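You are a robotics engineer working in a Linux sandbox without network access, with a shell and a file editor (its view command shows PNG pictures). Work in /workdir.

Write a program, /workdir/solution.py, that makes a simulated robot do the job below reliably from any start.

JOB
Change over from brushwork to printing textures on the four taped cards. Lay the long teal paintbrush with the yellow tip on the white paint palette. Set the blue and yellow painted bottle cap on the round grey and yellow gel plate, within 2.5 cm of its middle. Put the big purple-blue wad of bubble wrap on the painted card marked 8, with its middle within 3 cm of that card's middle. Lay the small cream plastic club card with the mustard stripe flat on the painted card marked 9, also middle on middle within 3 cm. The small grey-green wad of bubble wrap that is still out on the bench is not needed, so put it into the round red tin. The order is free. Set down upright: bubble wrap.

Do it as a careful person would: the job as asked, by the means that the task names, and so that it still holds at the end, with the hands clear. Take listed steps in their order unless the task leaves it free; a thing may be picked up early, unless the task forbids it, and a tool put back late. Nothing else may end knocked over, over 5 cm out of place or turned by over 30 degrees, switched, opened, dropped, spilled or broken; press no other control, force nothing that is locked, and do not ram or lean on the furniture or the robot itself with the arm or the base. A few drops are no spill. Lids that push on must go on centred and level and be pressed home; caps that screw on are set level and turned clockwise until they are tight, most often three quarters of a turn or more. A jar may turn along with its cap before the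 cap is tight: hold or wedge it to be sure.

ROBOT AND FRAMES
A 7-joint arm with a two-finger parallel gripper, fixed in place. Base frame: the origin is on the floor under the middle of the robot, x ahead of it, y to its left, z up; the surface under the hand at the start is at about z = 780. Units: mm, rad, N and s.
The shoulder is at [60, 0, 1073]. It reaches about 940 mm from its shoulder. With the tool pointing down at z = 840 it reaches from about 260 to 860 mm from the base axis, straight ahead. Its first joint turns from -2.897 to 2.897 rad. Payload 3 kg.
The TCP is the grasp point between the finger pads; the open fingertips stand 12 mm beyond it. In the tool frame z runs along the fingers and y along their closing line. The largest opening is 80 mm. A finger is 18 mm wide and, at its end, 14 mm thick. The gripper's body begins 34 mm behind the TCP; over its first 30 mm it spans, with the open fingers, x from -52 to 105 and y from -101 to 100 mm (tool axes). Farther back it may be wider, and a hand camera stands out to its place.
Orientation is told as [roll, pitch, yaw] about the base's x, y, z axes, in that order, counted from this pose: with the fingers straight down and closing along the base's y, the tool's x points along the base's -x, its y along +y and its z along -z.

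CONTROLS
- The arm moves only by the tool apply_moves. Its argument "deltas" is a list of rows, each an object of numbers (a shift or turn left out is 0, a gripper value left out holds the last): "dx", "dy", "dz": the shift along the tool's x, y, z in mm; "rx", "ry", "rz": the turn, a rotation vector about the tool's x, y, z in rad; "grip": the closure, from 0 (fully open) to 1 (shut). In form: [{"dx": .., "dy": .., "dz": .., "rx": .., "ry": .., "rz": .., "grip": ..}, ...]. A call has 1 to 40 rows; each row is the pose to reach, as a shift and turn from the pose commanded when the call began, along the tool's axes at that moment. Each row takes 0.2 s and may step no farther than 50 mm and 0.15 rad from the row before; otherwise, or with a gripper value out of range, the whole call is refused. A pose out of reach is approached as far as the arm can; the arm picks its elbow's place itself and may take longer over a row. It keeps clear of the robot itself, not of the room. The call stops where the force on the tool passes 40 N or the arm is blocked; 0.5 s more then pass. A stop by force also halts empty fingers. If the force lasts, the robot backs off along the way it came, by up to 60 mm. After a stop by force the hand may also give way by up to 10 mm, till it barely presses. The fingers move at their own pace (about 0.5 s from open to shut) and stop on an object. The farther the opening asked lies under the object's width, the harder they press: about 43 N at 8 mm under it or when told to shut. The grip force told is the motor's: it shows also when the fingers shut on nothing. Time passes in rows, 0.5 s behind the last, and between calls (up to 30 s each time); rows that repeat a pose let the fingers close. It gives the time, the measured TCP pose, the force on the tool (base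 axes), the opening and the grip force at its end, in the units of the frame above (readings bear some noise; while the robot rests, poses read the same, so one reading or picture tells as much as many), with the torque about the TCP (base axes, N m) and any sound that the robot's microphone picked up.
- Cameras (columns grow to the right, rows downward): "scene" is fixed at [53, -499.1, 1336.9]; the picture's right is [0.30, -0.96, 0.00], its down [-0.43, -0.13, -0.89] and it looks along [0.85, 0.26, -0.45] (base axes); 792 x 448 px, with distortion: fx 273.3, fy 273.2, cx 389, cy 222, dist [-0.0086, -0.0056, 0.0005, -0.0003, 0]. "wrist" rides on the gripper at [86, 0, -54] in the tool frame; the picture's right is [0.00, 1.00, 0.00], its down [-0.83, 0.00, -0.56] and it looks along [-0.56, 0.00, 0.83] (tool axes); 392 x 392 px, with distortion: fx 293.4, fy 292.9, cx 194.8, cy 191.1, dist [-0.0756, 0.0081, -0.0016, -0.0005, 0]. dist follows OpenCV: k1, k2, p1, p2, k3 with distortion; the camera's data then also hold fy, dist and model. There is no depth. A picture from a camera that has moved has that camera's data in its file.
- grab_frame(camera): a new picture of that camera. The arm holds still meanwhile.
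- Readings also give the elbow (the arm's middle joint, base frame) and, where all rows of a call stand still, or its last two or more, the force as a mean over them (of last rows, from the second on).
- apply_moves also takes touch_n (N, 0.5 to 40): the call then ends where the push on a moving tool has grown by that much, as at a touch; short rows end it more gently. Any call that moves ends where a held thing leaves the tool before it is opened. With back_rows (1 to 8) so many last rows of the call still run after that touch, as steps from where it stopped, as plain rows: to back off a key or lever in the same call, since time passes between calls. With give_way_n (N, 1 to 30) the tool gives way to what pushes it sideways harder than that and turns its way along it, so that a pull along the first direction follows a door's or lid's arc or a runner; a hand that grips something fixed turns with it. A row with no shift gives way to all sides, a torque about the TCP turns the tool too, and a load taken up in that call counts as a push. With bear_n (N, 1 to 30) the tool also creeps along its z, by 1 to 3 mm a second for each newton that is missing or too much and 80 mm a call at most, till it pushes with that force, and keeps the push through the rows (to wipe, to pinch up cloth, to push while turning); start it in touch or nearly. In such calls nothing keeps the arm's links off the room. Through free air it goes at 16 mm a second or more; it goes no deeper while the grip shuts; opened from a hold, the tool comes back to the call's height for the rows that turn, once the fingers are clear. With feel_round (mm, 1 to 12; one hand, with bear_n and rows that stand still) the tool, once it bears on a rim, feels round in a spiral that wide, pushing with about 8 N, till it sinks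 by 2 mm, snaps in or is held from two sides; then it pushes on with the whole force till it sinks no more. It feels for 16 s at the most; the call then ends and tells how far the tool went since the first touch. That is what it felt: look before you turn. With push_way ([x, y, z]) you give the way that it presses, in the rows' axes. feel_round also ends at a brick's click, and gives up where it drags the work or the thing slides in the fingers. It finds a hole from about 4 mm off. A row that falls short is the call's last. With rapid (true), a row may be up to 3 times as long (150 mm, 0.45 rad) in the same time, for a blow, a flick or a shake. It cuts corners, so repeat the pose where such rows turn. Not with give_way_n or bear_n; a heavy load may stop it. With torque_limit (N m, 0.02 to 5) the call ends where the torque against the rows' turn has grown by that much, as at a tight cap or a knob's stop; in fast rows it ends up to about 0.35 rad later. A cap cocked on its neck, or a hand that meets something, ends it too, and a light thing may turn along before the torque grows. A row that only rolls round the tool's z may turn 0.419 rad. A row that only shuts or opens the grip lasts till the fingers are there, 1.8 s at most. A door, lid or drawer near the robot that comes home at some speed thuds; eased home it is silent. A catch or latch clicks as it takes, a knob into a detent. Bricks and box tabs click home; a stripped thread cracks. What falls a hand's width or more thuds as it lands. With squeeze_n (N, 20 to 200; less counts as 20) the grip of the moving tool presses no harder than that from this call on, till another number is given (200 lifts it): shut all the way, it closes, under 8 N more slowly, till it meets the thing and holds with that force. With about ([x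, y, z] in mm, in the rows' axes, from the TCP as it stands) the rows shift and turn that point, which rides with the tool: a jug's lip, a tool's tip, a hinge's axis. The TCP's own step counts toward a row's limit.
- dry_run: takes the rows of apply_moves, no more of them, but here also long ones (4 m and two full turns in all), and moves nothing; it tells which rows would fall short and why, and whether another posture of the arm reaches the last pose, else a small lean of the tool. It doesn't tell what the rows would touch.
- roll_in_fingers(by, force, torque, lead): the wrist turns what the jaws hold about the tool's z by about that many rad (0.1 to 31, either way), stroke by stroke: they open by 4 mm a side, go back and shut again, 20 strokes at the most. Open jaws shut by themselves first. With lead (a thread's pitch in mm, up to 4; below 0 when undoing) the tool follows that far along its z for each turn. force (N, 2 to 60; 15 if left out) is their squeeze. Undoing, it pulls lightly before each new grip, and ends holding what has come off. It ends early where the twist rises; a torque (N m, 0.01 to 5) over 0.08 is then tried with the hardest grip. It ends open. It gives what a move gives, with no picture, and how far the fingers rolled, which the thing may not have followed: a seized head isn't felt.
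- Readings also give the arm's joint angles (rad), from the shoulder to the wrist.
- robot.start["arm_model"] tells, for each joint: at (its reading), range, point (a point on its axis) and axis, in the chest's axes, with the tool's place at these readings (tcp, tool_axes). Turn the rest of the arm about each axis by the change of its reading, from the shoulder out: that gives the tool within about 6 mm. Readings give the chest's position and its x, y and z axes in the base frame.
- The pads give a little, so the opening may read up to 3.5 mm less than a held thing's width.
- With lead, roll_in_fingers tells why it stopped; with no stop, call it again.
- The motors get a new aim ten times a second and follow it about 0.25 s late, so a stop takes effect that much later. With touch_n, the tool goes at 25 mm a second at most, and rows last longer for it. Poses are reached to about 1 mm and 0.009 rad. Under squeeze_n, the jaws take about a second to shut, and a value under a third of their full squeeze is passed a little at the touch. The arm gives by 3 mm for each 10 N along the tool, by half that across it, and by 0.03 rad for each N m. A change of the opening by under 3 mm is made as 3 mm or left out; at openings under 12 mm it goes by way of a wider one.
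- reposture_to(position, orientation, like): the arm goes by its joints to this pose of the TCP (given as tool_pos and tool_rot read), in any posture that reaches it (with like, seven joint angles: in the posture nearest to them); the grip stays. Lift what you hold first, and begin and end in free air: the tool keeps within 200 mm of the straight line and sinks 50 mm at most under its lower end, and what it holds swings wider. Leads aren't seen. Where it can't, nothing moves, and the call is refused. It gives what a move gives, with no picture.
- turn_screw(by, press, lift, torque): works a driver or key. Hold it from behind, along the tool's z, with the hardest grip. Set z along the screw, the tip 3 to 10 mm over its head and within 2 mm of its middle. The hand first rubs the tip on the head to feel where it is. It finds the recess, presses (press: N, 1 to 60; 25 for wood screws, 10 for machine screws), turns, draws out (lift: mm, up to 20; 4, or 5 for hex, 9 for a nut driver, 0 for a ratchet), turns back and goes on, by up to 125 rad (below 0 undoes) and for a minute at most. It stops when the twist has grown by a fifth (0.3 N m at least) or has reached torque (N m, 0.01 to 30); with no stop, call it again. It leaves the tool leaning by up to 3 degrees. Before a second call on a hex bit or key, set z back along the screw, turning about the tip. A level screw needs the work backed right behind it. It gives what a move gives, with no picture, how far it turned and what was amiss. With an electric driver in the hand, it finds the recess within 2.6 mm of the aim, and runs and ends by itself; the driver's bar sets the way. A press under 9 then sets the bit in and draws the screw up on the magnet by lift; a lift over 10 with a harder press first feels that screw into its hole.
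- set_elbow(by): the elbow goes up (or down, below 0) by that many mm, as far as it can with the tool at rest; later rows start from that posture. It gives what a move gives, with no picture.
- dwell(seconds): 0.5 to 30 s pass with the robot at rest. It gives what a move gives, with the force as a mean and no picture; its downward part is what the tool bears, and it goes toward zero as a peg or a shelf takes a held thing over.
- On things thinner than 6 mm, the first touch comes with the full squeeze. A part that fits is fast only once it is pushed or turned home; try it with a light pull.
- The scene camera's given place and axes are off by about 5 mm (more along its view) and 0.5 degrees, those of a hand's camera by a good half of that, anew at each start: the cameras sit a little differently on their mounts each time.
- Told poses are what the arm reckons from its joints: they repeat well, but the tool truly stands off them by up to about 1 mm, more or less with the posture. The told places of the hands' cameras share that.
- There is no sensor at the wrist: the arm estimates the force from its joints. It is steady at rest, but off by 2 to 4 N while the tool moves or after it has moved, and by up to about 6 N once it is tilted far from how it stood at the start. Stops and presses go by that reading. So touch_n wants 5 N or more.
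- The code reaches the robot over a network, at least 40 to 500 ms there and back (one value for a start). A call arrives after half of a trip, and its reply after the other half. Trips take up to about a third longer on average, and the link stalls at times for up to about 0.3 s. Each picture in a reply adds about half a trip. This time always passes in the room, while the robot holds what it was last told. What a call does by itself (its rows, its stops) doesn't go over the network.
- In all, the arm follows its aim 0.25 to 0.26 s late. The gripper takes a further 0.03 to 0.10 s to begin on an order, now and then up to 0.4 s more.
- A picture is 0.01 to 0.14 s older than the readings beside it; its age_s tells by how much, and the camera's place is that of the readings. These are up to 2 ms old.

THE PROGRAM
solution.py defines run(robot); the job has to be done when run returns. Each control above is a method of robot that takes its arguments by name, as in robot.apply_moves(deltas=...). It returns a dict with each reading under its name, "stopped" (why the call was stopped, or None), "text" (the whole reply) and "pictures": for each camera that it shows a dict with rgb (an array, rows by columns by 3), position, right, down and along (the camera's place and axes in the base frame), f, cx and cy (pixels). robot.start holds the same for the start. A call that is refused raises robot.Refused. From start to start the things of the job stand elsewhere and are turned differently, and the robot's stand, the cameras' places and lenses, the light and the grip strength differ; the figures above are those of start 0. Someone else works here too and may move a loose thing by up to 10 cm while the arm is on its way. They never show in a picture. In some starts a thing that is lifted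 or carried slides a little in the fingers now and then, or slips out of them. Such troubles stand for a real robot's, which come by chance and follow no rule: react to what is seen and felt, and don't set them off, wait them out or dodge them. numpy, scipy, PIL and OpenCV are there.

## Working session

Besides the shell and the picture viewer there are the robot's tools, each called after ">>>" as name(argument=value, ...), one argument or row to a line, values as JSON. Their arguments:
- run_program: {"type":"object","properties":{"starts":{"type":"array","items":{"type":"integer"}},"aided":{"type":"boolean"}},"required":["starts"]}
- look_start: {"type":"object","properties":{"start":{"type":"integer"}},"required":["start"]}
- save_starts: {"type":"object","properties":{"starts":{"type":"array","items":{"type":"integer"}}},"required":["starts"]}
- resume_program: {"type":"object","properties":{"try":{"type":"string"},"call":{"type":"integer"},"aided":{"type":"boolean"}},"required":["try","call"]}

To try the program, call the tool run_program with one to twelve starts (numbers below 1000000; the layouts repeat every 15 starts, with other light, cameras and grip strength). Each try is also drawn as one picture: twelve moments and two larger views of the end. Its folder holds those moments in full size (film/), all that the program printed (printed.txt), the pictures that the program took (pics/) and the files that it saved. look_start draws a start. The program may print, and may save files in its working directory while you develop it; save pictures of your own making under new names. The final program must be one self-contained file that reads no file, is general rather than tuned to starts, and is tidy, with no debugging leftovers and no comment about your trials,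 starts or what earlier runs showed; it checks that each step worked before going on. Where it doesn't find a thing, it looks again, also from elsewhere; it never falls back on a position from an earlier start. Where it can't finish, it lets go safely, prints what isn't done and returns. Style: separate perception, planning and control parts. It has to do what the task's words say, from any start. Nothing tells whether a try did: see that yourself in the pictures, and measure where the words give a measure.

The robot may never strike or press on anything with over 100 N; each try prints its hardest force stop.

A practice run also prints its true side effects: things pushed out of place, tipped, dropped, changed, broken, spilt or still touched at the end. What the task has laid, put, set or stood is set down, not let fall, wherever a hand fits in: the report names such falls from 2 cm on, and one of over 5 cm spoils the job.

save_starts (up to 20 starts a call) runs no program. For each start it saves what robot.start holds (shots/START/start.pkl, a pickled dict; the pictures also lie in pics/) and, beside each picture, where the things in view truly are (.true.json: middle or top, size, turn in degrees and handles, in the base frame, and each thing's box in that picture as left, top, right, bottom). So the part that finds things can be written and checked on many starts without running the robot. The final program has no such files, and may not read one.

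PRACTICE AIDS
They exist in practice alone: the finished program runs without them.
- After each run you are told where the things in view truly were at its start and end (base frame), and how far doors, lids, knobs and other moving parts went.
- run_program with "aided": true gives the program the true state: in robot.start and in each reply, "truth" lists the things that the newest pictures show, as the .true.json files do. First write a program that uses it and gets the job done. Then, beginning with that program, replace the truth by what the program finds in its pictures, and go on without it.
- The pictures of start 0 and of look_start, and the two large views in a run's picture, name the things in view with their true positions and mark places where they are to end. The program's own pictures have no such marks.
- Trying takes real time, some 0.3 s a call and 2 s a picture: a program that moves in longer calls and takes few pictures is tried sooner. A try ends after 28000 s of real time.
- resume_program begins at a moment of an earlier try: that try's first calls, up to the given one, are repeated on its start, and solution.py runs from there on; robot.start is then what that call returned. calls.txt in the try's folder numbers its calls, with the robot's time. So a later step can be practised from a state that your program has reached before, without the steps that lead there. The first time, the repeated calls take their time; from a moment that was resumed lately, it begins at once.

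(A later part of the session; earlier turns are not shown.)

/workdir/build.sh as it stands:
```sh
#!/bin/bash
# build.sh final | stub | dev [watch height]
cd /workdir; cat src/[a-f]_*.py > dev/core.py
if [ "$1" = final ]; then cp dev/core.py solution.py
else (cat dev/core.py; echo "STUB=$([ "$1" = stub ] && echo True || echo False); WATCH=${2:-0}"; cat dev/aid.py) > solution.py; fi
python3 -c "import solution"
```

>>> run_program(
  starts=[105,111,107,114,112,103],
  aided=true,
)

```text
start 105: the program ran to its end; ended at 729 s after 375 calls; force stops 0; side effects: none; picture: runs/045_start105/film.png
truly, at the start (base frame, mm): round paintbrush middle [682.0, 92.0, 787.0], turned 75.0 degrees; paint palette middle [675.0, 247.0, 788.0], turned -89.0 degrees; large painted bottle cap middle [449.0, 432.0, 784.0], turned -19.0 degrees; round gel plate middle [824.0, 265.0, 784.0], turned -90.0 degrees; blue bubble wrap wad middle [470.0, 161.0, 823.0], turned -89.0 degrees; number 8 card top [825.0, 93.0, 782.0], turned -90.0 degrees; green bubble wrap wad middle [413.0, 322.0, 817.0], turned 20.0 degrees; red scrap tin middle [416.0, -172.0, 819.0], turned -18.0 degrees; plastic club card middle [380.0, 137.0, 797.0], turned -90.0 degrees; number 9 card top [728.0, -62.0, 782.0], turned -90.0 degrees; purple stencil middle [470.0, -175.0, 845.0], turned -1.0 degrees; grey bubble wrap wad middle [425.0, -131.0, 821.0], turned -12.0 degrees; teal pliers middle [471.0, 67.0, 784.0], turned -105.0 degrees; pliers handle middle [487.0, 82.0, 784.0], turned to 4.4 degrees (shut 0.0, open 40.0)
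truly, at the end (base frame, mm): round paintbrush middle [682.0, 92.0, 787.0], turned 75.0 degrees; paint palette middle [675.0, 247.0, 788.0], turned -89.0 degrees; large painted bottle cap middle [449.0, 432.0, 784.0], turned -19.0 degrees; round gel plate middle [824.0, 265.0, 784.0], turned -90.0 degrees; blue bubble wrap wad middle [470.0, 161.0, 823.0], turned -89.0 degrees; number 8 card top [825.0, 93.0, 782.0], turned -90.0 degrees; green bubble wrap wad middle [418.0, -183.0, 821.0], turned 76.0 degrees; red scrap tin middle [416.0, -172.0, 819.0], turned -18.0 degrees; plastic club card middle [380.0, 137.0, 797.0], turned -90.0 degrees; number 9 card top [728.0, -62.0, 782.0], turned -90.0 degrees; purple stencil middle [470.0, -175.0, 845.0], turned -2.0 degrees; grey bubble wrap wad middle [425.0, -131.0, 821.0], turned -12.0 degrees; wet wipes pack middle [667.0, -411.0, 788.0], turned -84.0 degrees; teal pliers middle [471.0, 67.0, 784.0], turned -105.0 degrees; water mister pump middle [836.0, -209.0, 915.0], slid to -0.0 (shut 0.0, open 6.0); short flat brush middle [771.0, -254.0, 785.0], turned -158.0 degrees
truly, parts that move: pliers handle turns from 0 (shut) to 40 (open) degrees: 4.4 at the start, 4.4 to 4.4 on the way, 4.4 at the end; punch button slides from 0 (shut) to 4 (open) mm: -0 at the start, -0 to -0 on the way, -0 at the end; water mister pump slides from 0 (shut) to 6 (open) mm: -0 at the start, -0 to -0 on the way, -0 at the end

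start 111: the program ran to its end; ended at 494 s after 307 calls; force stops 0; side effects: none; picture: runs/045_start111/film.png
truly, at the start (base frame, mm): round paintbrush middle [632.0, 242.0, 787.0], turned 75.0 degrees; paint palette middle [625.0, 396.0, 788.0], turned -89.0 degrees; large painted bottle cap middle [309.0, 536.0, 784.0], turned 149.0 degrees; round gel plate middle [774.0, 415.0, 784.0], turned -90.0 degrees; blue bubble wrap wad middle [440.0, 286.0, 823.0], turned 46.0 degrees; number 8 card top [775.0, 243.0, 782.0], turned -90.0 degrees; green bubble wrap wad middle [346.0, 424.0, 817.0], turned 128.0 degrees; red scrap tin middle [403.0, -83.0, 819.0], turned -54.0 degrees; plastic club card middle [330.0, 287.0, 797.0], turned -90.0 degrees; number 9 card top [678.0, 88.0, 782.0], turned -90.0 degrees; grey bubble wrap wad middle [434.0, -55.0, 821.0], turned -48.0 degrees; purple stencil middle [445.0, -118.0, 845.0], turned -38.0 degrees; teal pliers middle [421.0, 217.0, 784.0], turned -105.0 degrees; pliers handle middle [437.0, 232.0, 784.0], turned to 4.4 degrees (shut 0.0, open 40.0); bottom tape strip middle [638.0, 163.0, 783.0], turned -90.0 degrees; water mister pump middle [786.0, -59.0, 915.0], slid to -0.0 (shut 0.0, open 6.0)
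truly, at the end (base frame, mm): round paintbrush middle [632.0, 242.0, 787.0], turned 75.0 degrees; paint palette middle [625.0, 396.0, 788.0], turned -89.0 degrees; large painted bottle cap middle [309.0, 536.0, 784.0], turned 149.0 degrees; round gel plate middle [774.0, 415.0, 784.0], turned -90.0 degrees; blue bubble wrap wad middle [440.0, 286.0, 823.0], turned 46.0 degrees; number 8 card top [775.0, 243.0, 782.0], turned -90.0 degrees; green bubble wrap wad middle [381.0, -74.0, 821.0], turned -29.0 degrees; red scrap tin middle [403.0, -83.0, 819.0], turned -54.0 degrees; plastic club card middle [330.0, 287.0, 797.0], turned -90.0 degrees; number 9 card top [678.0, 88.0, 782.0], turned -90.0 degrees; purple stencil middle [445.0, -118.0, 845.0], turned -38.0 degrees; grey bubble wrap wad middle [434.0, -55.0, 821.0], turned -48.0 degrees; wet wipes pack middle [617.0, -262.0, 788.0], turned -84.0 degrees; water mister pump middle [786.0, -59.0, 915.0], slid to -0.0 (shut 0.0, open 6.0); short flat brush middle [721.0, -104.0, 785.0], turned -158.0 degrees; white paper sheet middle [709.0, -170.0, 781.0], its own corners [[641.0, -74.0, 782.0], [661.0, -257.0, 780.0], [779.0, -274.0, 780.0], [755.0, -75.0, 782.0]], 100% lying open
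truly, parts that move: pliers handle turns from 0 (shut) to 40 (open) degrees: 4.4 at the start, 4.4 to 4.4 on the way, 4.4 at the end; water mister pump slides from 0 (shut) to 6 (open) mm: -0 at the start, -0 to -0 on the way, -0 at the end; punch button slides from 0 (shut) to 4 (open) mm: -0 at the start, -0 to -0 on the way, -0 at the end; front art card turns from 0 (shut) to -138 (open) degrees: 0 at the start, 0 to 0 on the way, 0 at the end

start 107: the program ran to its end; ended at 126 s after 77 calls; force stops 0; side effects: none; picture: runs/045_start107/film.png
truly, at the start (base frame, mm): round paintbrush middle [632.0, 242.0, 787.0], turned 75.0 degrees; paint palette middle [625.0, 396.0, 788.0], turned -89.0 degrees; large painted bottle cap middle [258.0, 220.0, 784.0], turned -160.0 degrees; round gel plate middle [774.0, 415.0, 784.0], turned -90.0 degrees; blue bubble wrap wad middle [382.0, 167.0, 823.0], turned -3.0 degrees; number 8 card top [775.0, 243.0, 782.0], turned -90.0 degrees; green bubble wrap wad middle [208.0, 596.0, 817.0], turned -168.0 degrees; red scrap tin middle [341.0, -103.0, 819.0], turned 178.0 degrees; plastic club card middle [330.0, 287.0, 797.0], turned -90.0 degrees; number 9 card top [678.0, 88.0, 782.0], turned -90.0 degrees; pliers handle middle [436.0, 237.0, 784.0], turned to 6.9 degrees (shut 0.0, open 40.0); teal pliers middle [421.0, 220.0, 784.0], turned -104.0 degrees; black marker middle [503.0, 452.0, 788.0], turned -137.0 degrees
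truly, at the end (base frame, mm): round paintbrush middle [632.0, 242.0, 787.0], turned 75.0 degrees; paint palette middle [625.0, 396.0, 788.0], turned -89.0 degrees; large painted bottle cap middle [258.0, 220.0, 784.0], turned -160.0 degrees; round gel plate middle [774.0, 415.0, 784.0], turned -90.0 degrees; blue bubble wrap wad middle [382.0, 167.0, 823.0], turned -3.0 degrees; number 8 card top [775.0, 243.0, 782.0], turned -90.0 degrees; green bubble wrap wad middle [364.0, -85.0, 821.0], turned 62.0 degrees; red scrap tin middle [341.0, -103.0, 819.0], turned 178.0 degrees; plastic club card middle [330.0, 287.0, 797.0], turned -90.0 degrees; number 9 card top [678.0, 88.0, 782.0], turned -90.0 degrees; purple stencil middle [288.0, -115.0, 845.0], turned -167.0 degrees; grey bubble wrap wad middle [344.0, -145.0, 821.0], turned -177.0 degrees; wet wipes pack middle [617.0, -262.0, 788.0], turned -84.0 degrees
truly, parts that move: pliers handle turns from 0 (shut) to 40 (open) degrees: 6.9 at the start, 6.9 to 6.9 on the way, 6.9 at the end; punch button slides from 0 (shut) to 4 (open) mm: -0 at the start, -0 to -0 on the way, -0 at the end; water mister pump slides from 0 (shut) to 6 (open) mm: -0 at the start, -0 to -0 on the way, -0 at the end; front art card turns from 0 (shut) to -138 (open) degrees: 0 at the start, 0 to 0 on the way, 0 at the end

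start 114: the program ran to its end; ended at 145 s after 76 calls; force stops 0; side effects: none; picture: runs/045_start114/film.png
truly, at the start (base frame, mm): round paintbrush middle [732.0, 42.0, 787.0], turned 75.0 degrees; paint palette middle [725.0, 197.0, 788.0], turned -89.0 degrees; large painted bottle cap middle [377.0, 206.0, 784.0], turned 141.0 degrees; round gel plate middle [874.0, 215.0, 784.0], turned -90.0 degrees; blue bubble wrap wad middle [577.0, 127.0, 823.0], turned -165.0 degrees; number 8 card top [875.0, 43.0, 782.0], turned -90.0 degrees; green bubble wrap wad middle [495.0, 148.0, 817.0], turned 106.0 degrees; red scrap tin middle [405.0, -256.0, 819.0], turned 7.0 degrees; plastic club card middle [430.0, 87.0, 797.0], turned -90.0 degrees; number 9 card top [778.0, -112.0, 782.0], turned -90.0 degrees; black marker middle [603.0, 252.0, 788.0], turned -137.0 degrees; black ink pad lid middle [643.0, 426.0, 794.0], turned -138.0 degrees; black ink pad middle [643.0, 426.0, 787.0], turned -138.0 degrees; ochre paint tube cap middle [663.0, 310.0, 799.0], turned 118.0 degrees; white paper scrap middle [654.0, 354.0, 780.0], its own corners [[620.0, 359.0, 780.0], [628.0, 294.0, 780.0], [683.0, 370.0, 780.0], [683.0, 397.0, 780.0]], 100% lying open; punch button middle [712.0, 393.0, 808.0], slid to -0.0 (shut 0.0, open 4.0)
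truly, at the end (base frame, mm): large painted bottle cap middle [377.0, 206.0, 784.0], turned 141.0 degrees; blue bubble wrap wad middle [577.0, 127.0, 823.0], turned -165.0 degrees; green bubble wrap wad middle [392.0, -278.0, 821.0], turned -155.0 degrees; red scrap tin middle [405.0, -256.0, 819.0], turned 7.0 degrees; plastic club card middle [430.0, 87.0, 797.0], turned -90.0 degrees; purple stencil middle [456.0, -237.0, 845.0], turned 22.0 degrees; grey bubble wrap wad middle [396.0, -215.0, 821.0], turned 12.0 degrees; wet wipes pack middle [717.0, -461.0, 788.0], turned -84.0 degrees
truly, parts that move: punch button slides from 0 (shut) to 4 (open) mm: -0 at the start, -0 to -0 on the way, -0 at the end; pliers handle turns from 0 (shut) to 40 (open) degrees: 4.4 at the start, 4.4 to 4.4 on the way, 4.4 at the end

start 112: the program ran to its end; ended at 119 s after 77 calls; force stops 0; side effects: none; picture: runs/045_start112/film.png
truly, at the start (base frame, mm): round paintbrush middle [632.0, 242.0, 787.0], turned 75.0 degrees; paint palette middle [625.0, 397.0, 788.0], turned -89.0 degrees; large painted bottle cap middle [364.0, 501.0, 784.0], turned -18.0 degrees; round gel plate middle [774.0, 415.0, 784.0], turned -90.0 degrees; blue bubble wrap wad middle [458.0, 301.0, 823.0], turned -36.0 degrees; number 8 card top [775.0, 243.0, 782.0], turned -90.0 degrees; green bubble wrap wad middle [227.0, 312.0, 817.0], turned -39.0 degrees; red scrap tin middle [298.0, 137.0, 819.0], turned 94.0 degrees; plastic club card middle [330.0, 287.0, 797.0], turned -90.0 degrees; number 9 card top [678.0, 88.0, 782.0], turned -90.0 degrees; purple stencil middle [280.0, 188.0, 845.0], turned 111.0 degrees; grey bubble wrap wad middle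 [256.0, 129.0, 821.0], turned 100.0 degrees; teal pliers middle [421.0, 217.0, 784.0], turned -105.0 degrees; pliers handle middle [437.0, 232.0, 784.0], turned to 4.4 degrees (shut 0.0, open 40.0); bottom tape strip middle [638.0, 163.0, 783.0], turned -90.0 degrees; water mister pump middle [786.0, -59.0, 915.0], slid to -0.0 (shut 0.0, open 6.0)
truly, at the end (base frame, mm): round paintbrush middle [632.0, 242.0, 787.0], turned 75.0 degrees; paint palette middle [625.0, 397.0, 788.0], turned -89.0 degrees; large painted bottle cap middle [364.0, 501.0, 784.0], turned -18.0 degrees; round gel plate middle [774.0, 415.0, 784.0], turned -90.0 degrees; blue bubble wrap wad middle [458.0, 301.0, 823.0], turned -36.0 degrees; number 8 card top [775.0, 243.0, 782.0], turned -90.0 degrees; green bubble wrap wad middle [321.0, 135.0, 821.0], turned -118.0 degrees; red scrap tin middle [298.0, 137.0, 819.0], turned 94.0 degrees; plastic club card middle [330.0, 287.0, 797.0], turned -90.0 degrees; number 9 card top [678.0, 88.0, 782.0], turned -90.0 degrees; purple stencil middle [281.0, 188.0, 845.0], turned 110.0 degrees; grey bubble wrap wad middle [256.0, 129.0, 821.0], turned 100.0 degrees; teal pliers middle [421.0, 217.0, 784.0], turned -105.0 degrees; pliers handle middle [437.0, 232.0, 784.0], turned to 4.4 degrees (shut 0.0, open 40.0); bottom tape strip middle [638.0, 163.0, 783.0], turned -90.0 degrees
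truly, parts that move: pliers handle turns from 0 (shut) to 40 (open) degrees: 4.4 at the start, 4.4 to 4.4 on the way, 4.4 at the end; water mister pump slides from 0 (shut) to 6 (open) mm: -0 at the start, -0 to -0 on the way, -0 at the end; punch button slides from 0 (shut) to 4 (open) mm: -0 at the start, -0 to -0 on the way, -0 at the end; front art card turns from 0 (shut) to -138 (open) degrees: 0 at the start, 0 to 0 on the way, 0 at the end

start 103: the program ran to its end; ended at 136 s after 77 calls; force stops 0; side effects: none; picture: runs/045_start103/film.png
truly, at the start (base frame, mm): round paintbrush middle [632.0, 92.0, 787.0], turned 75.0 degrees; paint palette middle [625.0, 246.0, 788.0], turned -89.0 degrees; large painted bottle cap middle [358.0, 426.0, 784.0], turned -177.0 degrees; round gel plate middle [774.0, 265.0, 784.0], turned -90.0 degrees; blue bubble wrap wad middle [404.0, -13.0, 823.0], turned 138.0 degrees; number 8 card top [775.0, 93.0, 782.0], turned -90.0 degrees; green bubble wrap wad middle [217.0, 268.0, 817.0], turned 114.0 degrees; red scrap tin middle [380.0, -201.0, 819.0], turned -120.0 degrees; plastic club card middle [330.0, 137.0, 797.0], turned -90.0 degrees; number 9 card top [678.0, -62.0, 782.0], turned -90.0 degrees; black marker middle [503.0, 302.0, 788.0], turned -137.0 degrees; ochre paint tube cap middle [563.0, 360.0, 799.0], turned 118.0 degrees; black ink pad lid middle [544.0, 476.0, 794.0], turned -138.0 degrees; white paper scrap middle [554.0, 404.0, 780.0], its own corners [[520.0, 408.0, 780.0], [528.0, 344.0, 780.0], [583.0, 420.0, 780.0], [583.0, 447.0, 780.0]], 100% lying open; black ink pad middle [544.0, 476.0, 787.0], turned -138.0 degrees; ochre paint tube middle [607.0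, 384.0, 791.0], turned 118.0 degrees
truly, at the end (base frame, mm): round paintbrush middle [632.0, 92.0, 787.0], turned 75.0 degrees; paint palette middle [625.0, 246.0, 788.0], turned -89.0 degrees; round gel plate middle [774.0, 265.0, 784.0], turned -90.0 degrees; blue bubble wrap wad middle [404.0, -13.0, 823.0], turned 138.0 degrees; number 8 card top [775.0, 93.0, 782.0], turned -90.0 degrees; green bubble wrap wad middle [369.0, -180.0, 821.0], turned 172.0 degrees; red scrap tin middle [380.0, -201.0, 819.0], turned -120.0 degrees; plastic club card middle [330.0, 137.0, 797.0], turned -90.0 degrees; number 9 card top [678.0, -62.0, 782.0], turned -90.0 degrees; purple stencil middle [366.0, -253.0, 845.0], turned -104.0 degrees; grey bubble wrap wad middle [419.0, -218.0, 821.0], turned -114.0 degrees; wet wipes pack middle [617.0, -412.0, 788.0], turned -84.0 degrees; short flat brush middle [721.0, -254.0, 785.0], turned -158.0 degrees; white paper sheet middle [709.0, -320.0, 781.0], its own corners [[641.0, -224.0, 782.0], [661.0, -407.0, 780.0], [779.0, -424.0, 780.0], [755.0, -225.0, 782.0]], 100% lying open; blue roll-off sheet middle [736.0, -319.0, 782.0], its own corners [[621.0, -244.0, 783.0], [654.0, -428.0, 780.0], [722.0, -446.0, 781.0], [818.0, -240.0, 782.0]], 100% lying open
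truly, parts that move: pliers handle turns from 0 (shut) to 40 (open) degrees: 4.4 at the start, 4.4 to 4.4 on the way, 4.4 at the end; punch button slides from 0 (shut) to 4 (open) mm: -0 at the start, -0 to -0 on the way, -0 at the end; water mister pump slides from 0 (shut) to 6 (open) mm: -0 at the start, -0 to -0 on the way, -0 at the end; front art card turns from 0 (shut) to -138 (open) degrees: 0 at the start, 0 to 0 on the way, 0 at the end; date stamp handle slides from 0 (shut) to 12 (open) mm: -0 at the start, -0 to -0 on the way, -0 at the end
```

```bash
cd /workdir && cp dev/final_v1.py solution.py; for s in 105 111 107 114 112 103; do echo "--- $s"; grep -E '^!!|  plan|options' runs/045_start$s/log.txt | cut -c1-110; done; echo; for s in 105 111 107 114 112 103; do grep -A2 squeeze runs/045_start$s/log.txt | grep -v squeeze | grep -E "apply|\*" | cut -c1-100 | tail -2; done
```

```text
--- 105
!! grey-green wad [396.0, 320.0, 796.0] -32.0 95
  options 6 36
  plan [399. 325. 800.] [-0. 49. 48.] safety 0.94 cost 0.29
  plan [394. 320. 826.] [   0.  -40. -170.] safety 1.00 cost 0.00
!! stood
!! grey-green wad [406.0, 319.0, 817.0] 69.0 0
!! grey-green wad [393.0, 301.0, 795.0] -163.0 91
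  options 6 30
  plan [390. 308. 800.] [  0.  49. 109.] safety 1.00 cost 0.29
  plan [392. 302. 826.] [   0.  -40. -140.] safety 1.00 cost 0.00
!! stood
!! grey-green wad [390.0, 299.0, 817.0] 22.0 0
!! grey-green wad [401.0, 292.0, 796.0] 117.0 95
  options 2 2
  plan [401. 292. 800.] [   0.    0. -159.] safety 0.29 cost 0.00
  plan [401. 292. 800.] [ 0.  0. 40.] safety 0.14 cost 0.00
  options 6 23
  plan [407. 294. 807.] [ 0. 54. 40.] safety 0.95 cost 0.35
  plan [401. 289. 826.] [   0.  -40. -130.] safety 1.00 cost 0.00
!! failed it crept in the fingers
!! grey-green wad [400.0, 295.0, 796.0] -44.0 95
  options 6 26
  plan [403. 300. 800.] [ 0. 49. 44.] safety 1.00 cost 0.29
  plan [398. 295. 826.] [   0.  -40. -140.] safety 1.00 cost 0.00
  options 307 54
  plan [399. 293. 826.] [ 0. -8.  0.] safety 1.00 cost 0.07
  plan [ 418. -183.  830.] [ -0.  -8. -40.] safety 0.01 cost 0.58
!! wad: None
!! grey-green wad [418.0, -183.0, 821.0] 76.0 0
--- 111
!! grey-green wad [327.0, 409.0, 796.0] -174.0 89
  options 6 36
  plan [327. 415. 799.] [-0. 49. 93.] safety 1.00 cost 0.29
  plan [328. 408. 825.] [   0.  -40. -150.] safety 1.00 cost 0.00
!! stood
!! grey-green wad [332.0, 414.0, 817.0] -45.0 0
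!! grey-green wad [334.0, 400.0, 793.0] -82.0 102
  options 6 36
  plan [340. 405. 799.] [ 0. 49. 40.] safety 0.82 cost 0.29
  plan [334. 400. 825.] [   0.  -40. -120.] safety 1.00 cost 0.00
!! stood
!! grey-green wad [339.0, 406.0, 817.0] -143.0 0
!! grey-green wad [366.0, 440.0, 796.0] 89.0 95
  options 6 41
  plan [360. 441. 799.] [  0.  49. 172.] safety 0.85 cost 0.29
  plan [367. 440. 825.] [  0. -40. 150.] safety 1.00 cost 0.00
!! stood
!! grey-green wad [367.0, 437.0, 817.0] -9.0 0
  options 326 92
  plan [366. 437. 825.] [0. 0. 0.] safety 1.00 cost 0.00
  plan [379. -73. 829.] [  0.   0. -20.] safety 0.14 cost 0.35
!! wad: None
!! grey-green wad [381.0, -74.0, 821.0] -29.0 0
--- 107
  options 356 83
  plan [211. 597. 825.] [0. 0. 0.] safety 1.00 cost 0.00
  plan [362. -87. 829.] [   0.    0. -130.] safety 0.02 cost 0.22
!! wad: None
!! grey-green wad [364.0, -85.0, 821.0] 62.0 0
--- 114
  options 135 130
  plan [496. 146. 833.] [  0.   8. 140.] safety 0.89 cost 0.39
  plan [ 393. -278.  837.] [   0.    8. -120.] safety 0.14 cost 0.60
!! wad: None
!! grey-green wad [392.0, -278.0, 821.0] -155.0 0
--- 112
  options 173 16
  plan [225. 313. 833.] [   0.   -8. -110.] safety 1.00 cost 0.39
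  plan [322. 137. 837.] [  0.  -8. 170.] safety 0.00 cost 0.39
!! wad: None
!! grey-green wad [321.0, 135.0, 821.0] -118.0 0
--- 103
  options 139 213
  plan [217. 266. 824.] [   0.   -8. -120.] safety 0.71 cost 0.07
  plan [ 369. -180.  828.] [  0.  -8. -70.] safety 0.00 cost 0.10
!! wad: None
!! grey-green wad [369.0, -180.0, 821.0] 172.0 0

      * green[399.0, 293.0, 876.0] y116.0 t0 was [399.0, 294.0, 817.0]
354 apply [398.6, 292.8, 885.0] [-0.01 -0.14 -0.01] F [0.1, -0.4, 0.3] w 22.3 17.6   
      * green[367.0, 437.0, 877.0] y-9.0 t1 was [367.0, 437.0, 817.0]
286 apply [365.8, 436.6, 884.6] [ 0. -0.  0.] F [0.3, -1.0, 0.2] w 26.4 17.4   
      * green[208.0, 596.0, 877.0] y-168.0 t1 was [208.0, 596.0, 817.0]
56 apply [210.9, 596.2, 884.6] [-0.  0.  0.] F [-0.8, 0.5, -2.2] w 27.4 16.9   
      * green[495.0, 148.0, 877.0] y105.0 t0 was [495.0, 148.0, 817.0]
55 apply [495.9, 146.4, 892.2] [0.   0.14 2.45] F [3.5, 0.6, 0.8] w 25.6 17.8   
      * green[226.0, 312.0, 877.0] y-38.0 t0 was [226.0, 313.0, 817.0]
56 apply [224.5, 313.2, 893.8] [ 0.   -0.14 -1.92] F [0.0, 1.2, -0.7] w 18.0 17.7   
      * green[216.0, 266.0, 876.0] y122.0 t3 was [216.0, 268.0, 817.0]
56 apply [216.8, 265.9, 884.5] [ 0.   -0.14 -2.1 ] F [-2.5, -1.2, -0.1] w 20.5 15.2   
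```

```bash
cd /workdir && for s in 105 107 112 103; do echo "--- $s"; tail -16 runs/045_start$s/log.txt | grep -E "apply|\*" | cut -c1-135 | tail -9; done
```

```text
--- 105
      * green[419.0, -184.0, 906.0] y76.0 t0 was [418.0, -183.0, 1022.0]
358 apply [418.7, -183.7, 914.4] [-0.   -0.14 -0.7 ] F [0.4, -0.5, 1.4] w 22.2 18.0   
      * green[419.0, -183.0, 829.0] y76.0 t1 was [419.0, -184.0, 906.0]
359 apply [418.3, -183.1, 838.1] [ 0.01 -0.14 -0.7 ] F [0.5, 0.6, 0.3] w 22.2 17.2 {'touch_n': 7}  
      * green[418.0, -183.0, 821.0] y76.0 t0 was [419.0, -183.0, 829.0]
360 apply [417.7, -183.1, 830.2] [-0.   -0.14 -0.7 ] F [0.3, -0.6, 1.7] w 22.2 16.9 {'touch_n': 5} stopped in row 13: the force on the 
361 apply [417.7, -183.1, 830.2] [-0.   -0.14 -0.7 ] F [0.2, -0.6, 1.2] w 46.2 0.2   
362 apply [417.3, -182.6, 899.8] [-0.   -0.14 -0.7 ] F [0.6, 0.8, 1.4] w 46.2 0.0   
363 apply [417.2, -182.7, 899.6] [-0.   -0.14 -0.7 ] F [1.0, 0.8, 1.3] w 46.2 0.0   
--- 107
      * green[363.0, -85.0, 906.0] y62.0 t1 was [364.0, -85.0, 1024.0]
60 apply [361.9, -87.4, 913.2] [ 0.   -0.   -2.27] F [-1.0, -0.4, 0.3] w 27.0 18.3   
      * green[365.0, -84.0, 830.0] y62.0 t1 was [363.0, -85.0, 906.0]
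61 apply [362.8, -86.8, 837.2] [ 0.    0.   -2.27] F [-0.4, 0.5, -0.2] w 27.0 18.7 {'touch_n': 7}  
      * green[364.0, -85.0, 821.0] y62.0 t1 was [365.0, -84.0, 830.0]
62 apply [362.3, -87.9, 828.7] [ 0.   -0.   -2.27] F [0.2, 0.9, 0.5] w 27.2 18.8 {'touch_n': 5} stopped in row 13: the force on the too
63 apply [362.2, -87.9, 828.6] [ 0.   -0.   -2.27] F [0.1, 0.6, -0.3] w 46.1 0.0   
64 apply [361.6, -87.7, 898.6] [ 0.   -0.   -2.27] F [0.5, -0.6, -0.1] w 46.1 0.1   
65 apply [361.6, -87.7, 898.9] [ 0.   -0.   -2.27] F [0.7, -0.6, 0.1] w 46.1 0.1   
--- 112
      * green[321.0, 136.0, 906.0] y-118.0 t0 was [321.0, 135.0, 1014.0]
60 apply [321.5, 137.2, 922.4] [ 0.   -0.14  2.97] F [-0.3, 0.5, 0.7] w 18.0 17.3   
      * green[321.0, 136.0, 828.0] y-118.0 t0 was [321.0, 136.0, 906.0]
61 apply [321.7, 137.4, 844.9] [ 0.   -0.14  2.97] F [-0.6, 0.0, 0.7] w 18.0 17.5 {'touch_n': 7}  
      * green[321.0, 135.0, 821.0] y-119.0 t0 was [321.0, 136.0, 828.0]
62 apply [321.7, 137.0, 838.1] [ 0.   -0.14  2.96] F [-0.4, -0.1, 2.4] w 17.7 18.8 {'touch_n': 5} stopped in row 12: the force on the t
63 apply [321.6, 136.9, 838.1] [ 0.   -0.14  2.96] F [-0.6, -0.3, 1.6] w 45.8 0.0   
64 apply [321.5, 136.0, 908.2] [ 0.   -0.14  2.96] F [-1.0, -0.2, -1.4] w 45.8 0.0   
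65 apply [321.4, 136.0, 907.9] [ 0.   -0.14  2.96] F [-1.1, -0.3, -0.9] w 45.8 0.1   
--- 103
60 apply [368.8, -180.4, 912.8] [ 0.   -0.14 -1.22] F [-1.3, 0.1, -1.3] w 20.5 14.4   
      * green[369.0, -180.0, 828.0] y172.0 t3 was [368.0, -181.0, 905.0]
61 apply [369.2, -179.7, 836.5] [ 0.   -0.14 -1.22] F [-2.0, -2.6, -0.5] w 20.5 14.8 {'touch_n': 7}  
      * green[368.0, -180.0, 822.0] y172.0 t3 was [369.0, -180.0, 828.0]
62 apply [369.0, -179.9, 830.0] [-0.   -0.14 -1.22] F [0.9, -1.3, 1.1] w 20.5 14.8 {'touch_n': 5} stopped in row 11: the force on the t
      * green[369.0, -180.0, 821.0] y172.0 t0 was [368.0, -180.0, 822.0]
63 apply [369.0, -179.8, 829.9] [-0.   -0.14 -1.22] F [1.0, -1.5, 0.3] w 46.4 0.0   
64 apply [368.8, -180.2, 899.8] [-0.   -0.14 -1.22] F [-0.9, -0.3, -3.1] w 46.4 0.0   
65 apply [369.0, -180.2, 899.7] [-0.   -0.14 -1.22] F [-0.8, -0.4, -3.2] w 46.4 0.0   
```

```bash
cd /workdir && grep -E "plan .* -27\. " runs/0[23]*/log.txt | cut -c1-120 | tail -12; ls dev/x*.py; grep -l "tipping\|upturn\|CapTask" dev/x*.py
```

```text
runs/030_start58/log.txt:  plan [390. 425. 797.] [  0. -27.   0.] safety 1.00 cost 0.14
runs/035_start68/log.txt:  plan [426. -27. 836.] [ 0. -8. 90.] safety 0.22 cost 0.20
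dev/x1.py
dev/x10.py
dev/x11.py
dev/x2.py
dev/x3.py
dev/x4.py
dev/x5.py
dev/x6.py
dev/x7.py
dev/x8.py
dev/x9.py
dev/xlib.py
dev/x5.py
dev/x6.py
dev/x7.py
```

```bash
cd /workdir && ./build.sh final && cp solution.py dev/final_v2.py && diff dev/final_v1.py solution.py; grep -nE "open\(|pickle|truth|TRUTH|print\(" solution.py
```

```text
886a887
> GRAZING = 0.1
1025c1026
<     hold: float
---
>     hold: float | tuple
1035c1036,1039
<     """The options that can be done, with their safety: 1 with ample room for hand, fingers and joints."""
---
>     """The options that can be done, with their safety: 1 with ample room for hand, fingers and joints.
> 
>     Fingertips feel their way, so an option in which they may graze a low thing is kept as a last resort.
>     """
1047c1051
<                np.where(tips, np.maximum(finger_room, 0.1 + finger_room / 10), finger_room).min((1, 2))]
---
>                np.where(tips, np.maximum(finger_room, GRAZING * (1 + finger_room)), finger_room).min((1, 2))]
1106,1109c1110,1114
< def clasps(place, tilts, cost=0.0, yaws=ALL_ROUND):
<     """Options with the TCP at a place."""
<     return [Option([Pose(place, hand_turn(yaw, pitch))], pitch, cost + 0.5 * abs(pitch))
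<             for yaw, pitch in itertools.product(yaws, tilts)]
---
> def clasps(foot, heights, cost=0.0):
>     """Options with the TCP over a wad's foot; the lower it is, the less the wad tapers between the pads."""
>     return [Option([Pose(foot + height * UP, hand_turn(yaw, pitch))], (height, pitch),
>                    cost + 0.5 * abs(pitch) + (height - min(heights)) / 25)
>             for height, yaw, pitch in itertools.product(heights, ALL_ROUND, pitches(-16, 16))]
1586c1591,1592
<         return options and feasible(options, self.arm.kinematics, surroundings, opening)
---
>         return [option for first in range(0, len(options), 1000)
>                 for option in feasible(options[first:first + 1000], self.arm.kinematics, surroundings, opening)]
1694c1700
<         if takes:
---
>         if any(take.safety > GRAZING and not any(map(take.poses[0].closes_like, self.missed)) for take in takes):
1712c1718
<     grip_height = lying_grip_height = 0.0
---
>     grip_heights, lying_grip_height = (), 0.0
1718,1719c1724
<         options = clasps(wad.foot + self.grip_height * UP, pitches(-16, 16))
<         return options, self.scout.surroundings(wad.foot, look, [self.kind])
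---
>         return clasps(wad.foot, self.grip_heights), self.scout.surroundings(wad.foot, look, [self.kind])
1731c1736
<         puts = [Option([Pose(place + self.grip_height * UP, hand_turn(yaw, pitch))], 0, 2 * (pitch + 0.7))
---
>         puts = [Option([Pose(place + min(self.grip_heights) * UP, hand_turn(yaw, pitch))], 0, 2 * (pitch + 0.7))
1742c1747
<         place = (wad.foot + (self.grip_height - self.kind.height / 2) * level_way(wad.heading)
---
>         place = (wad.foot + (min(self.grip_heights) - self.kind.height / 2) * level_way(wad.heading)
1759c1764,1765
<         if self.arm.opening < 5:
---
>         held = self.arm.opening
>         if held < 5:
1762a1769,1771
>         if self.arm.opening < 0.93 * held:
>             self.put(poses)
>             raise Trouble("it crept in the fingers")
1771c1780
<     grip_height, lying_grip_height = 53.0, 25.0
---
>     grip_heights, lying_grip_height = (53.0,), 25.0
1775c1784
<                    for option in clasps(spot + self.grip_height * UP, pitches(-16, 16), off / 40)]
---
>                    for option in clasps(spot, self.grip_heights, off / 40)]
1784c1793
<     grip_height, lying_grip_height = 52.0, 18.0
---
>     grip_heights, lying_grip_height = (44.0, 52.0), 18.0
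1799c1808
<             options += clasps(spot + (self.grip_height + 2) * UP, pitches(-16, 16), crowding)
---
>             options += clasps(spot + 2 * UP, self.grip_heights, crowding)
1552:                print(f"{self.kind.name}: {trouble}")
1955:            print("All five things were seen in their places.")
1959:            print(f"Not done: the {task.kind.name} to the {task.goal_kind.name}, since {task.trouble}.")
```

>>> run_program(
  starts=[120,121,122,123,124],
)

```text
start 120: the program ran to its end; ended at 622 s after 337 calls; force stops 0; side effects: none; picture: runs/046_start120/film.png
truly, at the start (base frame, mm): round paintbrush middle [682.0, 92.0, 787.0], turned 75.0 degrees; paint palette middle [675.0, 247.0, 788.0], turned -89.0 degrees; large painted bottle cap middle [449.0, 432.0, 784.0], turned -19.0 degrees; round gel plate middle [824.0, 265.0, 784.0], turned -90.0 degrees; blue bubble wrap wad middle [470.0, 161.0, 823.0], turned -89.0 degrees; number 8 card top [825.0, 93.0, 782.0], turned -90.0 degrees; green bubble wrap wad middle [413.0, 322.0, 817.0], turned 20.0 degrees; red scrap tin middle [416.0, -172.0, 819.0], turned -18.0 degrees; plastic club card middle [380.0, 137.0, 797.0], turned -90.0 degrees; number 9 card top [728.0, -62.0, 782.0], turned -90.0 degrees; purple stencil middle [470.0, -175.0, 845.0], turned -1.0 degrees; grey bubble wrap wad middle [425.0, -131.0, 821.0], turned -12.0 degrees
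truly, at the end (base frame, mm): round paintbrush middle [672.0, 249.0, 798.0], turned 1.0 degrees; paint palette middle [675.0, 247.0, 788.0], turned -89.0 degrees; large painted bottle cap middle [820.0, 268.0, 791.0], turned 112.0 degrees; round gel plate middle [824.0, 266.0, 784.0], turned -90.0 degrees; blue bubble wrap wad middle [826.0, 96.0, 825.0], turned -86.0 degrees; number 8 card top [825.0, 93.0, 782.0], turned -90.0 degrees; green bubble wrap wad middle [419.0, -183.0, 821.0], turned -9.0 degrees; red scrap tin middle [416.0, -172.0, 819.0], turned -18.0 degrees; plastic club card middle [726.0, -60.0, 783.0], turned 90.0 degrees; number 9 card top [728.0, -62.0, 782.0], turned -90.0 degrees; water mister pump middle [836.0, -209.0, 915.0], slid to -0.0 (shut 0.0, open 6.0); water mister middle [836.0, -209.0, 842.0], turned 110.0 degrees; right tape strip middle [790.0, -134.0, 782.0], turned -90.0 degrees; blue paper offcut middle [781.0, -236.0, 782.0], its own corners [[724.0, -205.0, 782.0], [723.0, -273.0, 782.0], [836.0, -273.0, 782.0], [831.0, -180.0, 782.0]], 100% lying open; wooden spool middle [894.0, -218.0, 799.0], turned 25.0 degrees; short flat brush middle [771.0, -254.0, 785.0], turned -158.0 degrees
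truly, parts that move: pliers handle turns from 0 (shut) to 40 (open) degrees: 4.4 at the start, 4.4 to 4.4 on the way, 4.4 at the end; punch button slides from 0 (shut) to 4 (open) mm: -0 at the start, -0 to -0 on the way, -0 at the end; water mister pump slides from 0 (shut) to 6 (open) mm: -0 at the start, -0 to -0 on the way, -0 at the end; date stamp handle slides from 0 (shut) to 12 (open) mm: -0 at the start, -0 to -0 on the way, -0 at the end; brayer roller turns from 0 (shut) to 360 (open) degrees: -0.1 at the start, -0.1 to -0.1 on the way, -0.1 at the end
All five things were seen in their places.

start 121: the program ran to its end; ended at 628 s after 337 calls; force stops 0; side effects: none; picture: runs/046_start121/film.png
truly, at the start (base frame, mm): round paintbrush middle [632.0, 92.0, 787.0], turned 75.0 degrees; paint palette middle [625.0, 247.0, 788.0], turned -89.0 degrees; large painted bottle cap middle [242.0, 239.0, 784.0], turned 38.0 degrees; round gel plate middle [774.0, 265.0, 784.0], turned -90.0 degrees; blue bubble wrap wad middle [365.0, 288.0, 823.0], turned 137.0 degrees; number 8 card top [775.0, 93.0, 782.0], turned -90.0 degrees; green bubble wrap wad middle [324.0, 482.0, 817.0], turned -35.0 degrees; red scrap tin middle [387.0, -238.0, 819.0], turned -121.0 degrees; plastic club card middle [330.0, 137.0, 797.0], turned -90.0 degrees; number 9 card top [678.0, -62.0, 782.0], turned -90.0 degrees; black ink pad lid middle [543.0, 476.0, 794.0], turned -138.0 degrees; black marker middle [503.0, 302.0, 788.0], turned -137.0 degrees; black ink pad middle [543.0, 476.0, 787.0], turned -138.0 degrees; white paper scrap middle [554.0, 404.0, 780.0], its own corners [[520.0, 409.0, 780.0], [528.0, 344.0, 780.0], [583.0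, 420.0, 780.0], [583.0, 447.0, 780.0]], 100% lying open; washi tape roll middle [330.0, 150.0, 788.0], turned -90.0 degrees; ochre paint tube cap middle [563.0, 360.0, 799.0], turned 118.0 degrees
truly, at the end (base frame, mm): round paintbrush middle [625.0, 247.0, 798.0], turned 1.0 degrees; paint palette middle [625.0, 247.0, 788.0], turned -89.0 degrees; large painted bottle cap middle [774.0, 264.0, 791.0], turned 117.0 degrees; round gel plate middle [774.0, 266.0, 784.0], turned -90.0 degrees; blue bubble wrap wad middle [774.0, 91.0, 825.0], turned 137.0 degrees; number 8 card top [775.0, 93.0, 782.0], turned -90.0 degrees; green bubble wrap wad middle [377.0, -218.0, 821.0], turned -96.0 degrees; red scrap tin middle [387.0, -238.0, 819.0], turned -121.0 degrees; plastic club card middle [679.0, -65.0, 783.0], turned 90.0 degrees; number 9 card top [678.0, -62.0, 782.0], turned -90.0 degrees; water mister pump middle [786.0, -209.0, 915.0], slid to -0.0 (shut 0.0, open 6.0); water mister middle [786.0, -209.0, 842.0], turned 110.0 degrees; right tape strip middle [740.0, -134.0, 782.0], turned -90.0 degrees; wooden spool middle [844.0, -218.0, 799.0], turned 25.0 degrees; blue paper offcut middle [731.0, -236.0, 782.0], its own corners [[674.0, -205.0, 782.0], [673.0, -273.0, 782.0], [786.0, -273.0, 782.0], [781.0, -180.0, 782.0]], 100% lying open; short flat brush middle [721.0, -254.0, 785.0], turned -158.0 degrees
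truly, parts that move: pliers handle turns from 0 (shut) to 40 (open) degrees: 4.4 at the start, 4.4 to 4.4 on the way, 4.4 at the end; water mister pump slides from 0 (shut) to 6 (open) mm: -0 at the start, -0 to -0 on the way, -0 at the end; punch button slides from 0 (shut) to 4 (open) mm: -0 at the start, -0 to -0 on the way, -0 at the end; front art card turns from 0 (shut) to -138 (open) degrees: 0 at the start, 0 to 0 on the way, 0 at the end; date stamp handle slides from 0 (shut) to 12 (open) mm: -0 at the start, -0 to -0 on the way, -0 at the end; brayer roller turns from 0 (shut) to 360 (open) degrees: -0.1 at the start, -0.1 to -0.1 on the way, -0.1 at the end
All five things were seen in their places.

start 122: the program ran to its end; ended at 666 s after 337 calls; force stops 0; side effects: none; picture: runs/046_start122/film.png
truly, at the start (base frame, mm): round paintbrush middle [632.0, 242.0, 787.0], turned 75.0 degrees; paint palette middle [625.0, 397.0, 788.0], turned -89.0 degrees; large painted bottle cap middle [258.0, 220.0, 784.0], turned -160.0 degrees; round gel plate middle [774.0, 415.0, 784.0], turned -90.0 degrees; blue bubble wrap wad middle [382.0, 167.0, 823.0], turned -3.0 degrees; number 8 card top [775.0, 243.0, 782.0], turned -90.0 degrees; green bubble wrap wad middle [208.0, 596.0, 817.0], turned -168.0 degrees; red scrap tin middle [341.0, -103.0, 819.0], turned 178.0 degrees; plastic club card middle [330.0, 287.0, 797.0], turned -90.0 degrees; number 9 card top [678.0, 88.0, 782.0], turned -90.0 degrees; black marker middle [503.0, 452.0, 788.0], turned -137.0 degrees; ochre paint tube cap middle [563.0, 510.0, 799.0], turned 118.0 degrees
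truly, at the end (base frame, mm): round paintbrush middle [626.0, 397.0, 798.0], turned -179.0 degrees; paint palette middle [625.0, 397.0, 788.0], turned -89.0 degrees; large painted bottle cap middle [774.0, 415.0, 791.0], turned -44.0 degrees; round gel plate middle [774.0, 416.0, 784.0], turned -90.0 degrees; blue bubble wrap wad middle [772.0, 240.0, 825.0], turned 90.0 degrees; number 8 card top [775.0, 243.0, 782.0], turned -90.0 degrees; green bubble wrap wad middle [341.0, -92.0, 821.0], turned 31.0 degrees; red scrap tin middle [341.0, -103.0, 819.0], turned 178.0 degrees; plastic club card middle [677.0, 87.0, 783.0], turned 90.0 degrees; number 9 card top [678.0, 88.0, 782.0], turned -90.0 degrees; water mister pump middle [786.0, -59.0, 915.0], slid to -0.0 (shut 0.0, open 6.0); water mister middle [786.0, -59.0, 842.0], turned 110.0 degrees; right tape strip middle [740.0, 16.0, 782.0], turned -90.0 degrees; wooden spool middle [844.0, -68.0, 799.0], turned 25.0 degrees; blue paper offcut middle [731.0, -86.0, 782.0], its own corners [[674.0, -55.0, 782.0], [673.0, -123.0, 782.0], [786.0, -123.0, 782.0], [781.0, -30.0, 782.0]], 100% lying open; front art card middle [951.0, -22.0, 846.0], turned to 0.0 degrees (shut 0.0, open -138.0)
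truly, parts that move: pliers handle turns from 0 (shut) to 40 (open) degrees: 6.9 at the start, 6.9 to 6.9 on the way, 6.9 at the end; punch button slides from 0 (shut) to 4 (open) mm: -0 at the start, -0 to -0 on the way, -0 at the end; water mister pump slides from 0 (shut) to 6 (open) mm: -0 at the start, -0 to -0 on the way, -0 at the end; front art card turns from 0 (shut) to -138 (open) degrees: 0 at the start, 0 to 0 on the way, 0 at the end; date stamp handle slides from 0 (shut) to 12 (open) mm: -0 at the start, -0 to -0 on the way, -0 at the end; brayer roller turns from 0 (shut) to 360 (open) degrees: -0.1 at the start, -0.1 to -0.1 on the way, -0.1 at the end
All five things were seen in their places.

start 123: the program ran to its end; ended at 563 s after 337 calls; force stops 0; side effects: none; picture: runs/046_start123/film.png
truly, at the start (base frame, mm): round paintbrush middle [732.0, 142.0, 787.0], turned 75.0 degrees; paint palette middle [725.0, 297.0, 788.0], turned -89.0 degrees; large painted bottle cap middle [429.0, 357.0, 784.0], turned 125.0 degrees; round gel plate middle [874.0, 315.0, 784.0], turned -90.0 degrees; blue bubble wrap wad middle [329.0, 130.0, 823.0], turned 117.0 degrees; number 8 card top [875.0, 143.0, 782.0], turned -90.0 degrees; green bubble wrap wad middle [505.0, 506.0, 817.0], turned 141.0 degrees; red scrap tin middle [386.0, -90.0, 819.0], turned 83.0 degrees; plastic club card middle [430.0, 187.0, 797.0], turned -90.0 degrees; number 9 card top [778.0, -12.0, 782.0], turned -90.0 degrees; black marker middle [603.0, 352.0, 788.0], turned -137.0 degrees; black ink pad lid middle [643.0, 526.0, 794.0], turned -138.0 degrees; ochre paint tube cap middle [663.0, 410.0, 799.0], turned 118.0 degrees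; black ink pad middle [643.0, 526.0, 787.0], turned -138.0 degrees; white paper scrap middle [654.0, 454.0, 780.0], its own corners [[620.0, 459.0, 780.0], [628.0, 394.0, 780.0], [683.0, 470.0, 780.0], [683.0, 497.0, 780.0]], 100% lying open
truly, at the end (base frame, mm): round paintbrush middle [724.0, 297.0, 798.0], turned 1.0 degrees; paint palette middle [725.0, 297.0, 788.0], turned -89.0 degrees; large painted bottle cap middle [865.0, 312.0, 791.0], turned -4.0 degrees; round gel plate middle [874.0, 316.0, 784.0], turned -90.0 degrees; blue bubble wrap wad middle [877.0, 143.0, 825.0], turned -133.0 degrees; number 8 card top [875.0, 143.0, 782.0], turned -90.0 degrees; green bubble wrap wad middle [405.0, -107.0, 821.0], turned -79.0 degrees; red scrap tin middle [386.0, -90.0, 819.0], turned 83.0 degrees; plastic club card middle [779.0, -14.0, 783.0], turned 90.0 degrees; number 9 card top [778.0, -12.0, 782.0], turned -90.0 degrees; water mister pump middle [886.0, -159.0, 915.0], slid to -0.0 (shut 0.0, open 6.0); water mister middle [886.0, -159.0, 842.0], turned 110.0 degrees; centre tape strip middle [826.0, 62.0, 782.0], turned -90.0 degrees; right tape strip middle [840.0, -84.0, 782.0], turned -90.0 degrees; painted card sheet middle [821.0, 56.0, 782.0], turned -90.0 degrees; middle tape strip middle [849.0, 66.0, 782.0], turned -90.0 degrees
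truly, parts that move: pliers handle turns from 0 (shut) to 40 (open) degrees: 4.4 at the start, 4.4 to 4.4 on the way, 4.4 at the end; punch button slides from 0 (shut) to 4 (open) mm: -0 at the start, -0 to -0 on the way, -0 at the end; water mister pump slides from 0 (shut) to 6 (open) mm: -0 at the start, -0 to -0 on the way, -0 at the end; date stamp handle slides from 0 (shut) to 12 (open) mm: -0 at the start, -0 to -0 on the way, -0 at the end
All five things were seen in their places.

start 124: the program ran to its end; ended at 682 s after 378 calls; force stops 0; side effects: none; picture: runs/046_start124/film.png
truly, at the start (base frame, mm): round paintbrush middle [682.0, 192.0, 787.0], turned 75.0 degrees; paint palette middle [675.0, 346.0, 788.0], turned -89.0 degrees; large painted bottle cap middle [315.0, 234.0, 784.0], turned -174.0 degrees; round gel plate middle [824.0, 365.0, 784.0], turned -90.0 degrees; blue bubble wrap wad middle [531.0, 230.0, 823.0], turned 175.0 degrees; number 8 card top [825.0, 193.0, 782.0], turned -90.0 degrees; green bubble wrap wad middle [337.0, 448.0, 817.0], turned 84.0 degrees; red scrap tin middle [327.0, 67.0, 819.0], turned -144.0 degrees; plastic club card middle [380.0, 237.0, 797.0], turned -90.0 degrees; number 9 card top [728.0, 38.0, 782.0], turned -90.0 degrees; purple stencil middle [292.0, 25.0, 845.0], turned -128.0 degrees; grey bubble wrap wad middle [355.0, 35.0, 821.0], turned -139.0 degrees; pliers handle middle [487.0, 182.0, 784.0], turned to 4.4 degrees (shut 0.0, open 40.0); teal pliers middle [471.0, 167.0, 784.0], turned -105.0 degrees
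truly, at the end (base frame, mm): round paintbrush middle [675.0, 347.0, 798.0], turned 2.0 degrees; paint palette middle [675.0, 346.0, 788.0], turned -89.0 degrees; large painted bottle cap middle [816.0, 363.0, 791.0], turned 15.0 degrees; round gel plate middle [824.0, 365.0, 784.0], turned -90.0 degrees; blue bubble wrap wad middle [826.0, 199.0, 825.0], turned 172.0 degrees; number 8 card top [825.0, 193.0, 782.0], turned -90.0 degrees; green bubble wrap wad middle [322.0, 75.0, 821.0], turned 154.0 degrees; red scrap tin middle [327.0, 67.0, 819.0], turned -144.0 degrees; plastic club card middle [730.0, 38.0, 783.0], turned 90.0 degrees; number 9 card top [728.0, 38.0, 782.0], turned -90.0 degrees; water mister pump middle [836.0, -109.0, 915.0], slid to -0.0 (shut 0.0, open 6.0); water mister middle [836.0, -109.0, 842.0], turned 110.0 degrees; centre tape strip middle [776.0, 112.0, 782.0], turned -90.0 degrees; painted card sheet middle [771.0, 106.0, 782.0], turned -90.0 degrees; middle tape strip middle [799.0, 116.0, 782.0], turned -90.0 degrees; right tape strip middle [790.0, -34.0, 782.0], turned -90.0 degrees
truly, parts that move: pliers handle turns from 0 (shut) to 40 (open) degrees: 4.4 at the start, 4.4 to 4.4 on the way, 4.4 at the end; punch button slides from 0 (shut) to 4 (open) mm: -0 at the start, -0 to -0 on the way, -0 at the end; water mister pump slides from 0 (shut) to 6 (open) mm: -0 at the start, -0 to -0 on the way, -0 at the end; date stamp handle slides from 0 (shut) to 12 (open) mm: -0 at the start, -0 to -0 on the way, -0 at the end
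grey-green wad: a move was refused: it found no way there; nothing moved
All five things were seen in their places.
```

```bash
cd /workdir && cmp solution.py dev/final_v2.py && echo "solution.py is v2"
```

```text
solution.py is v2
```

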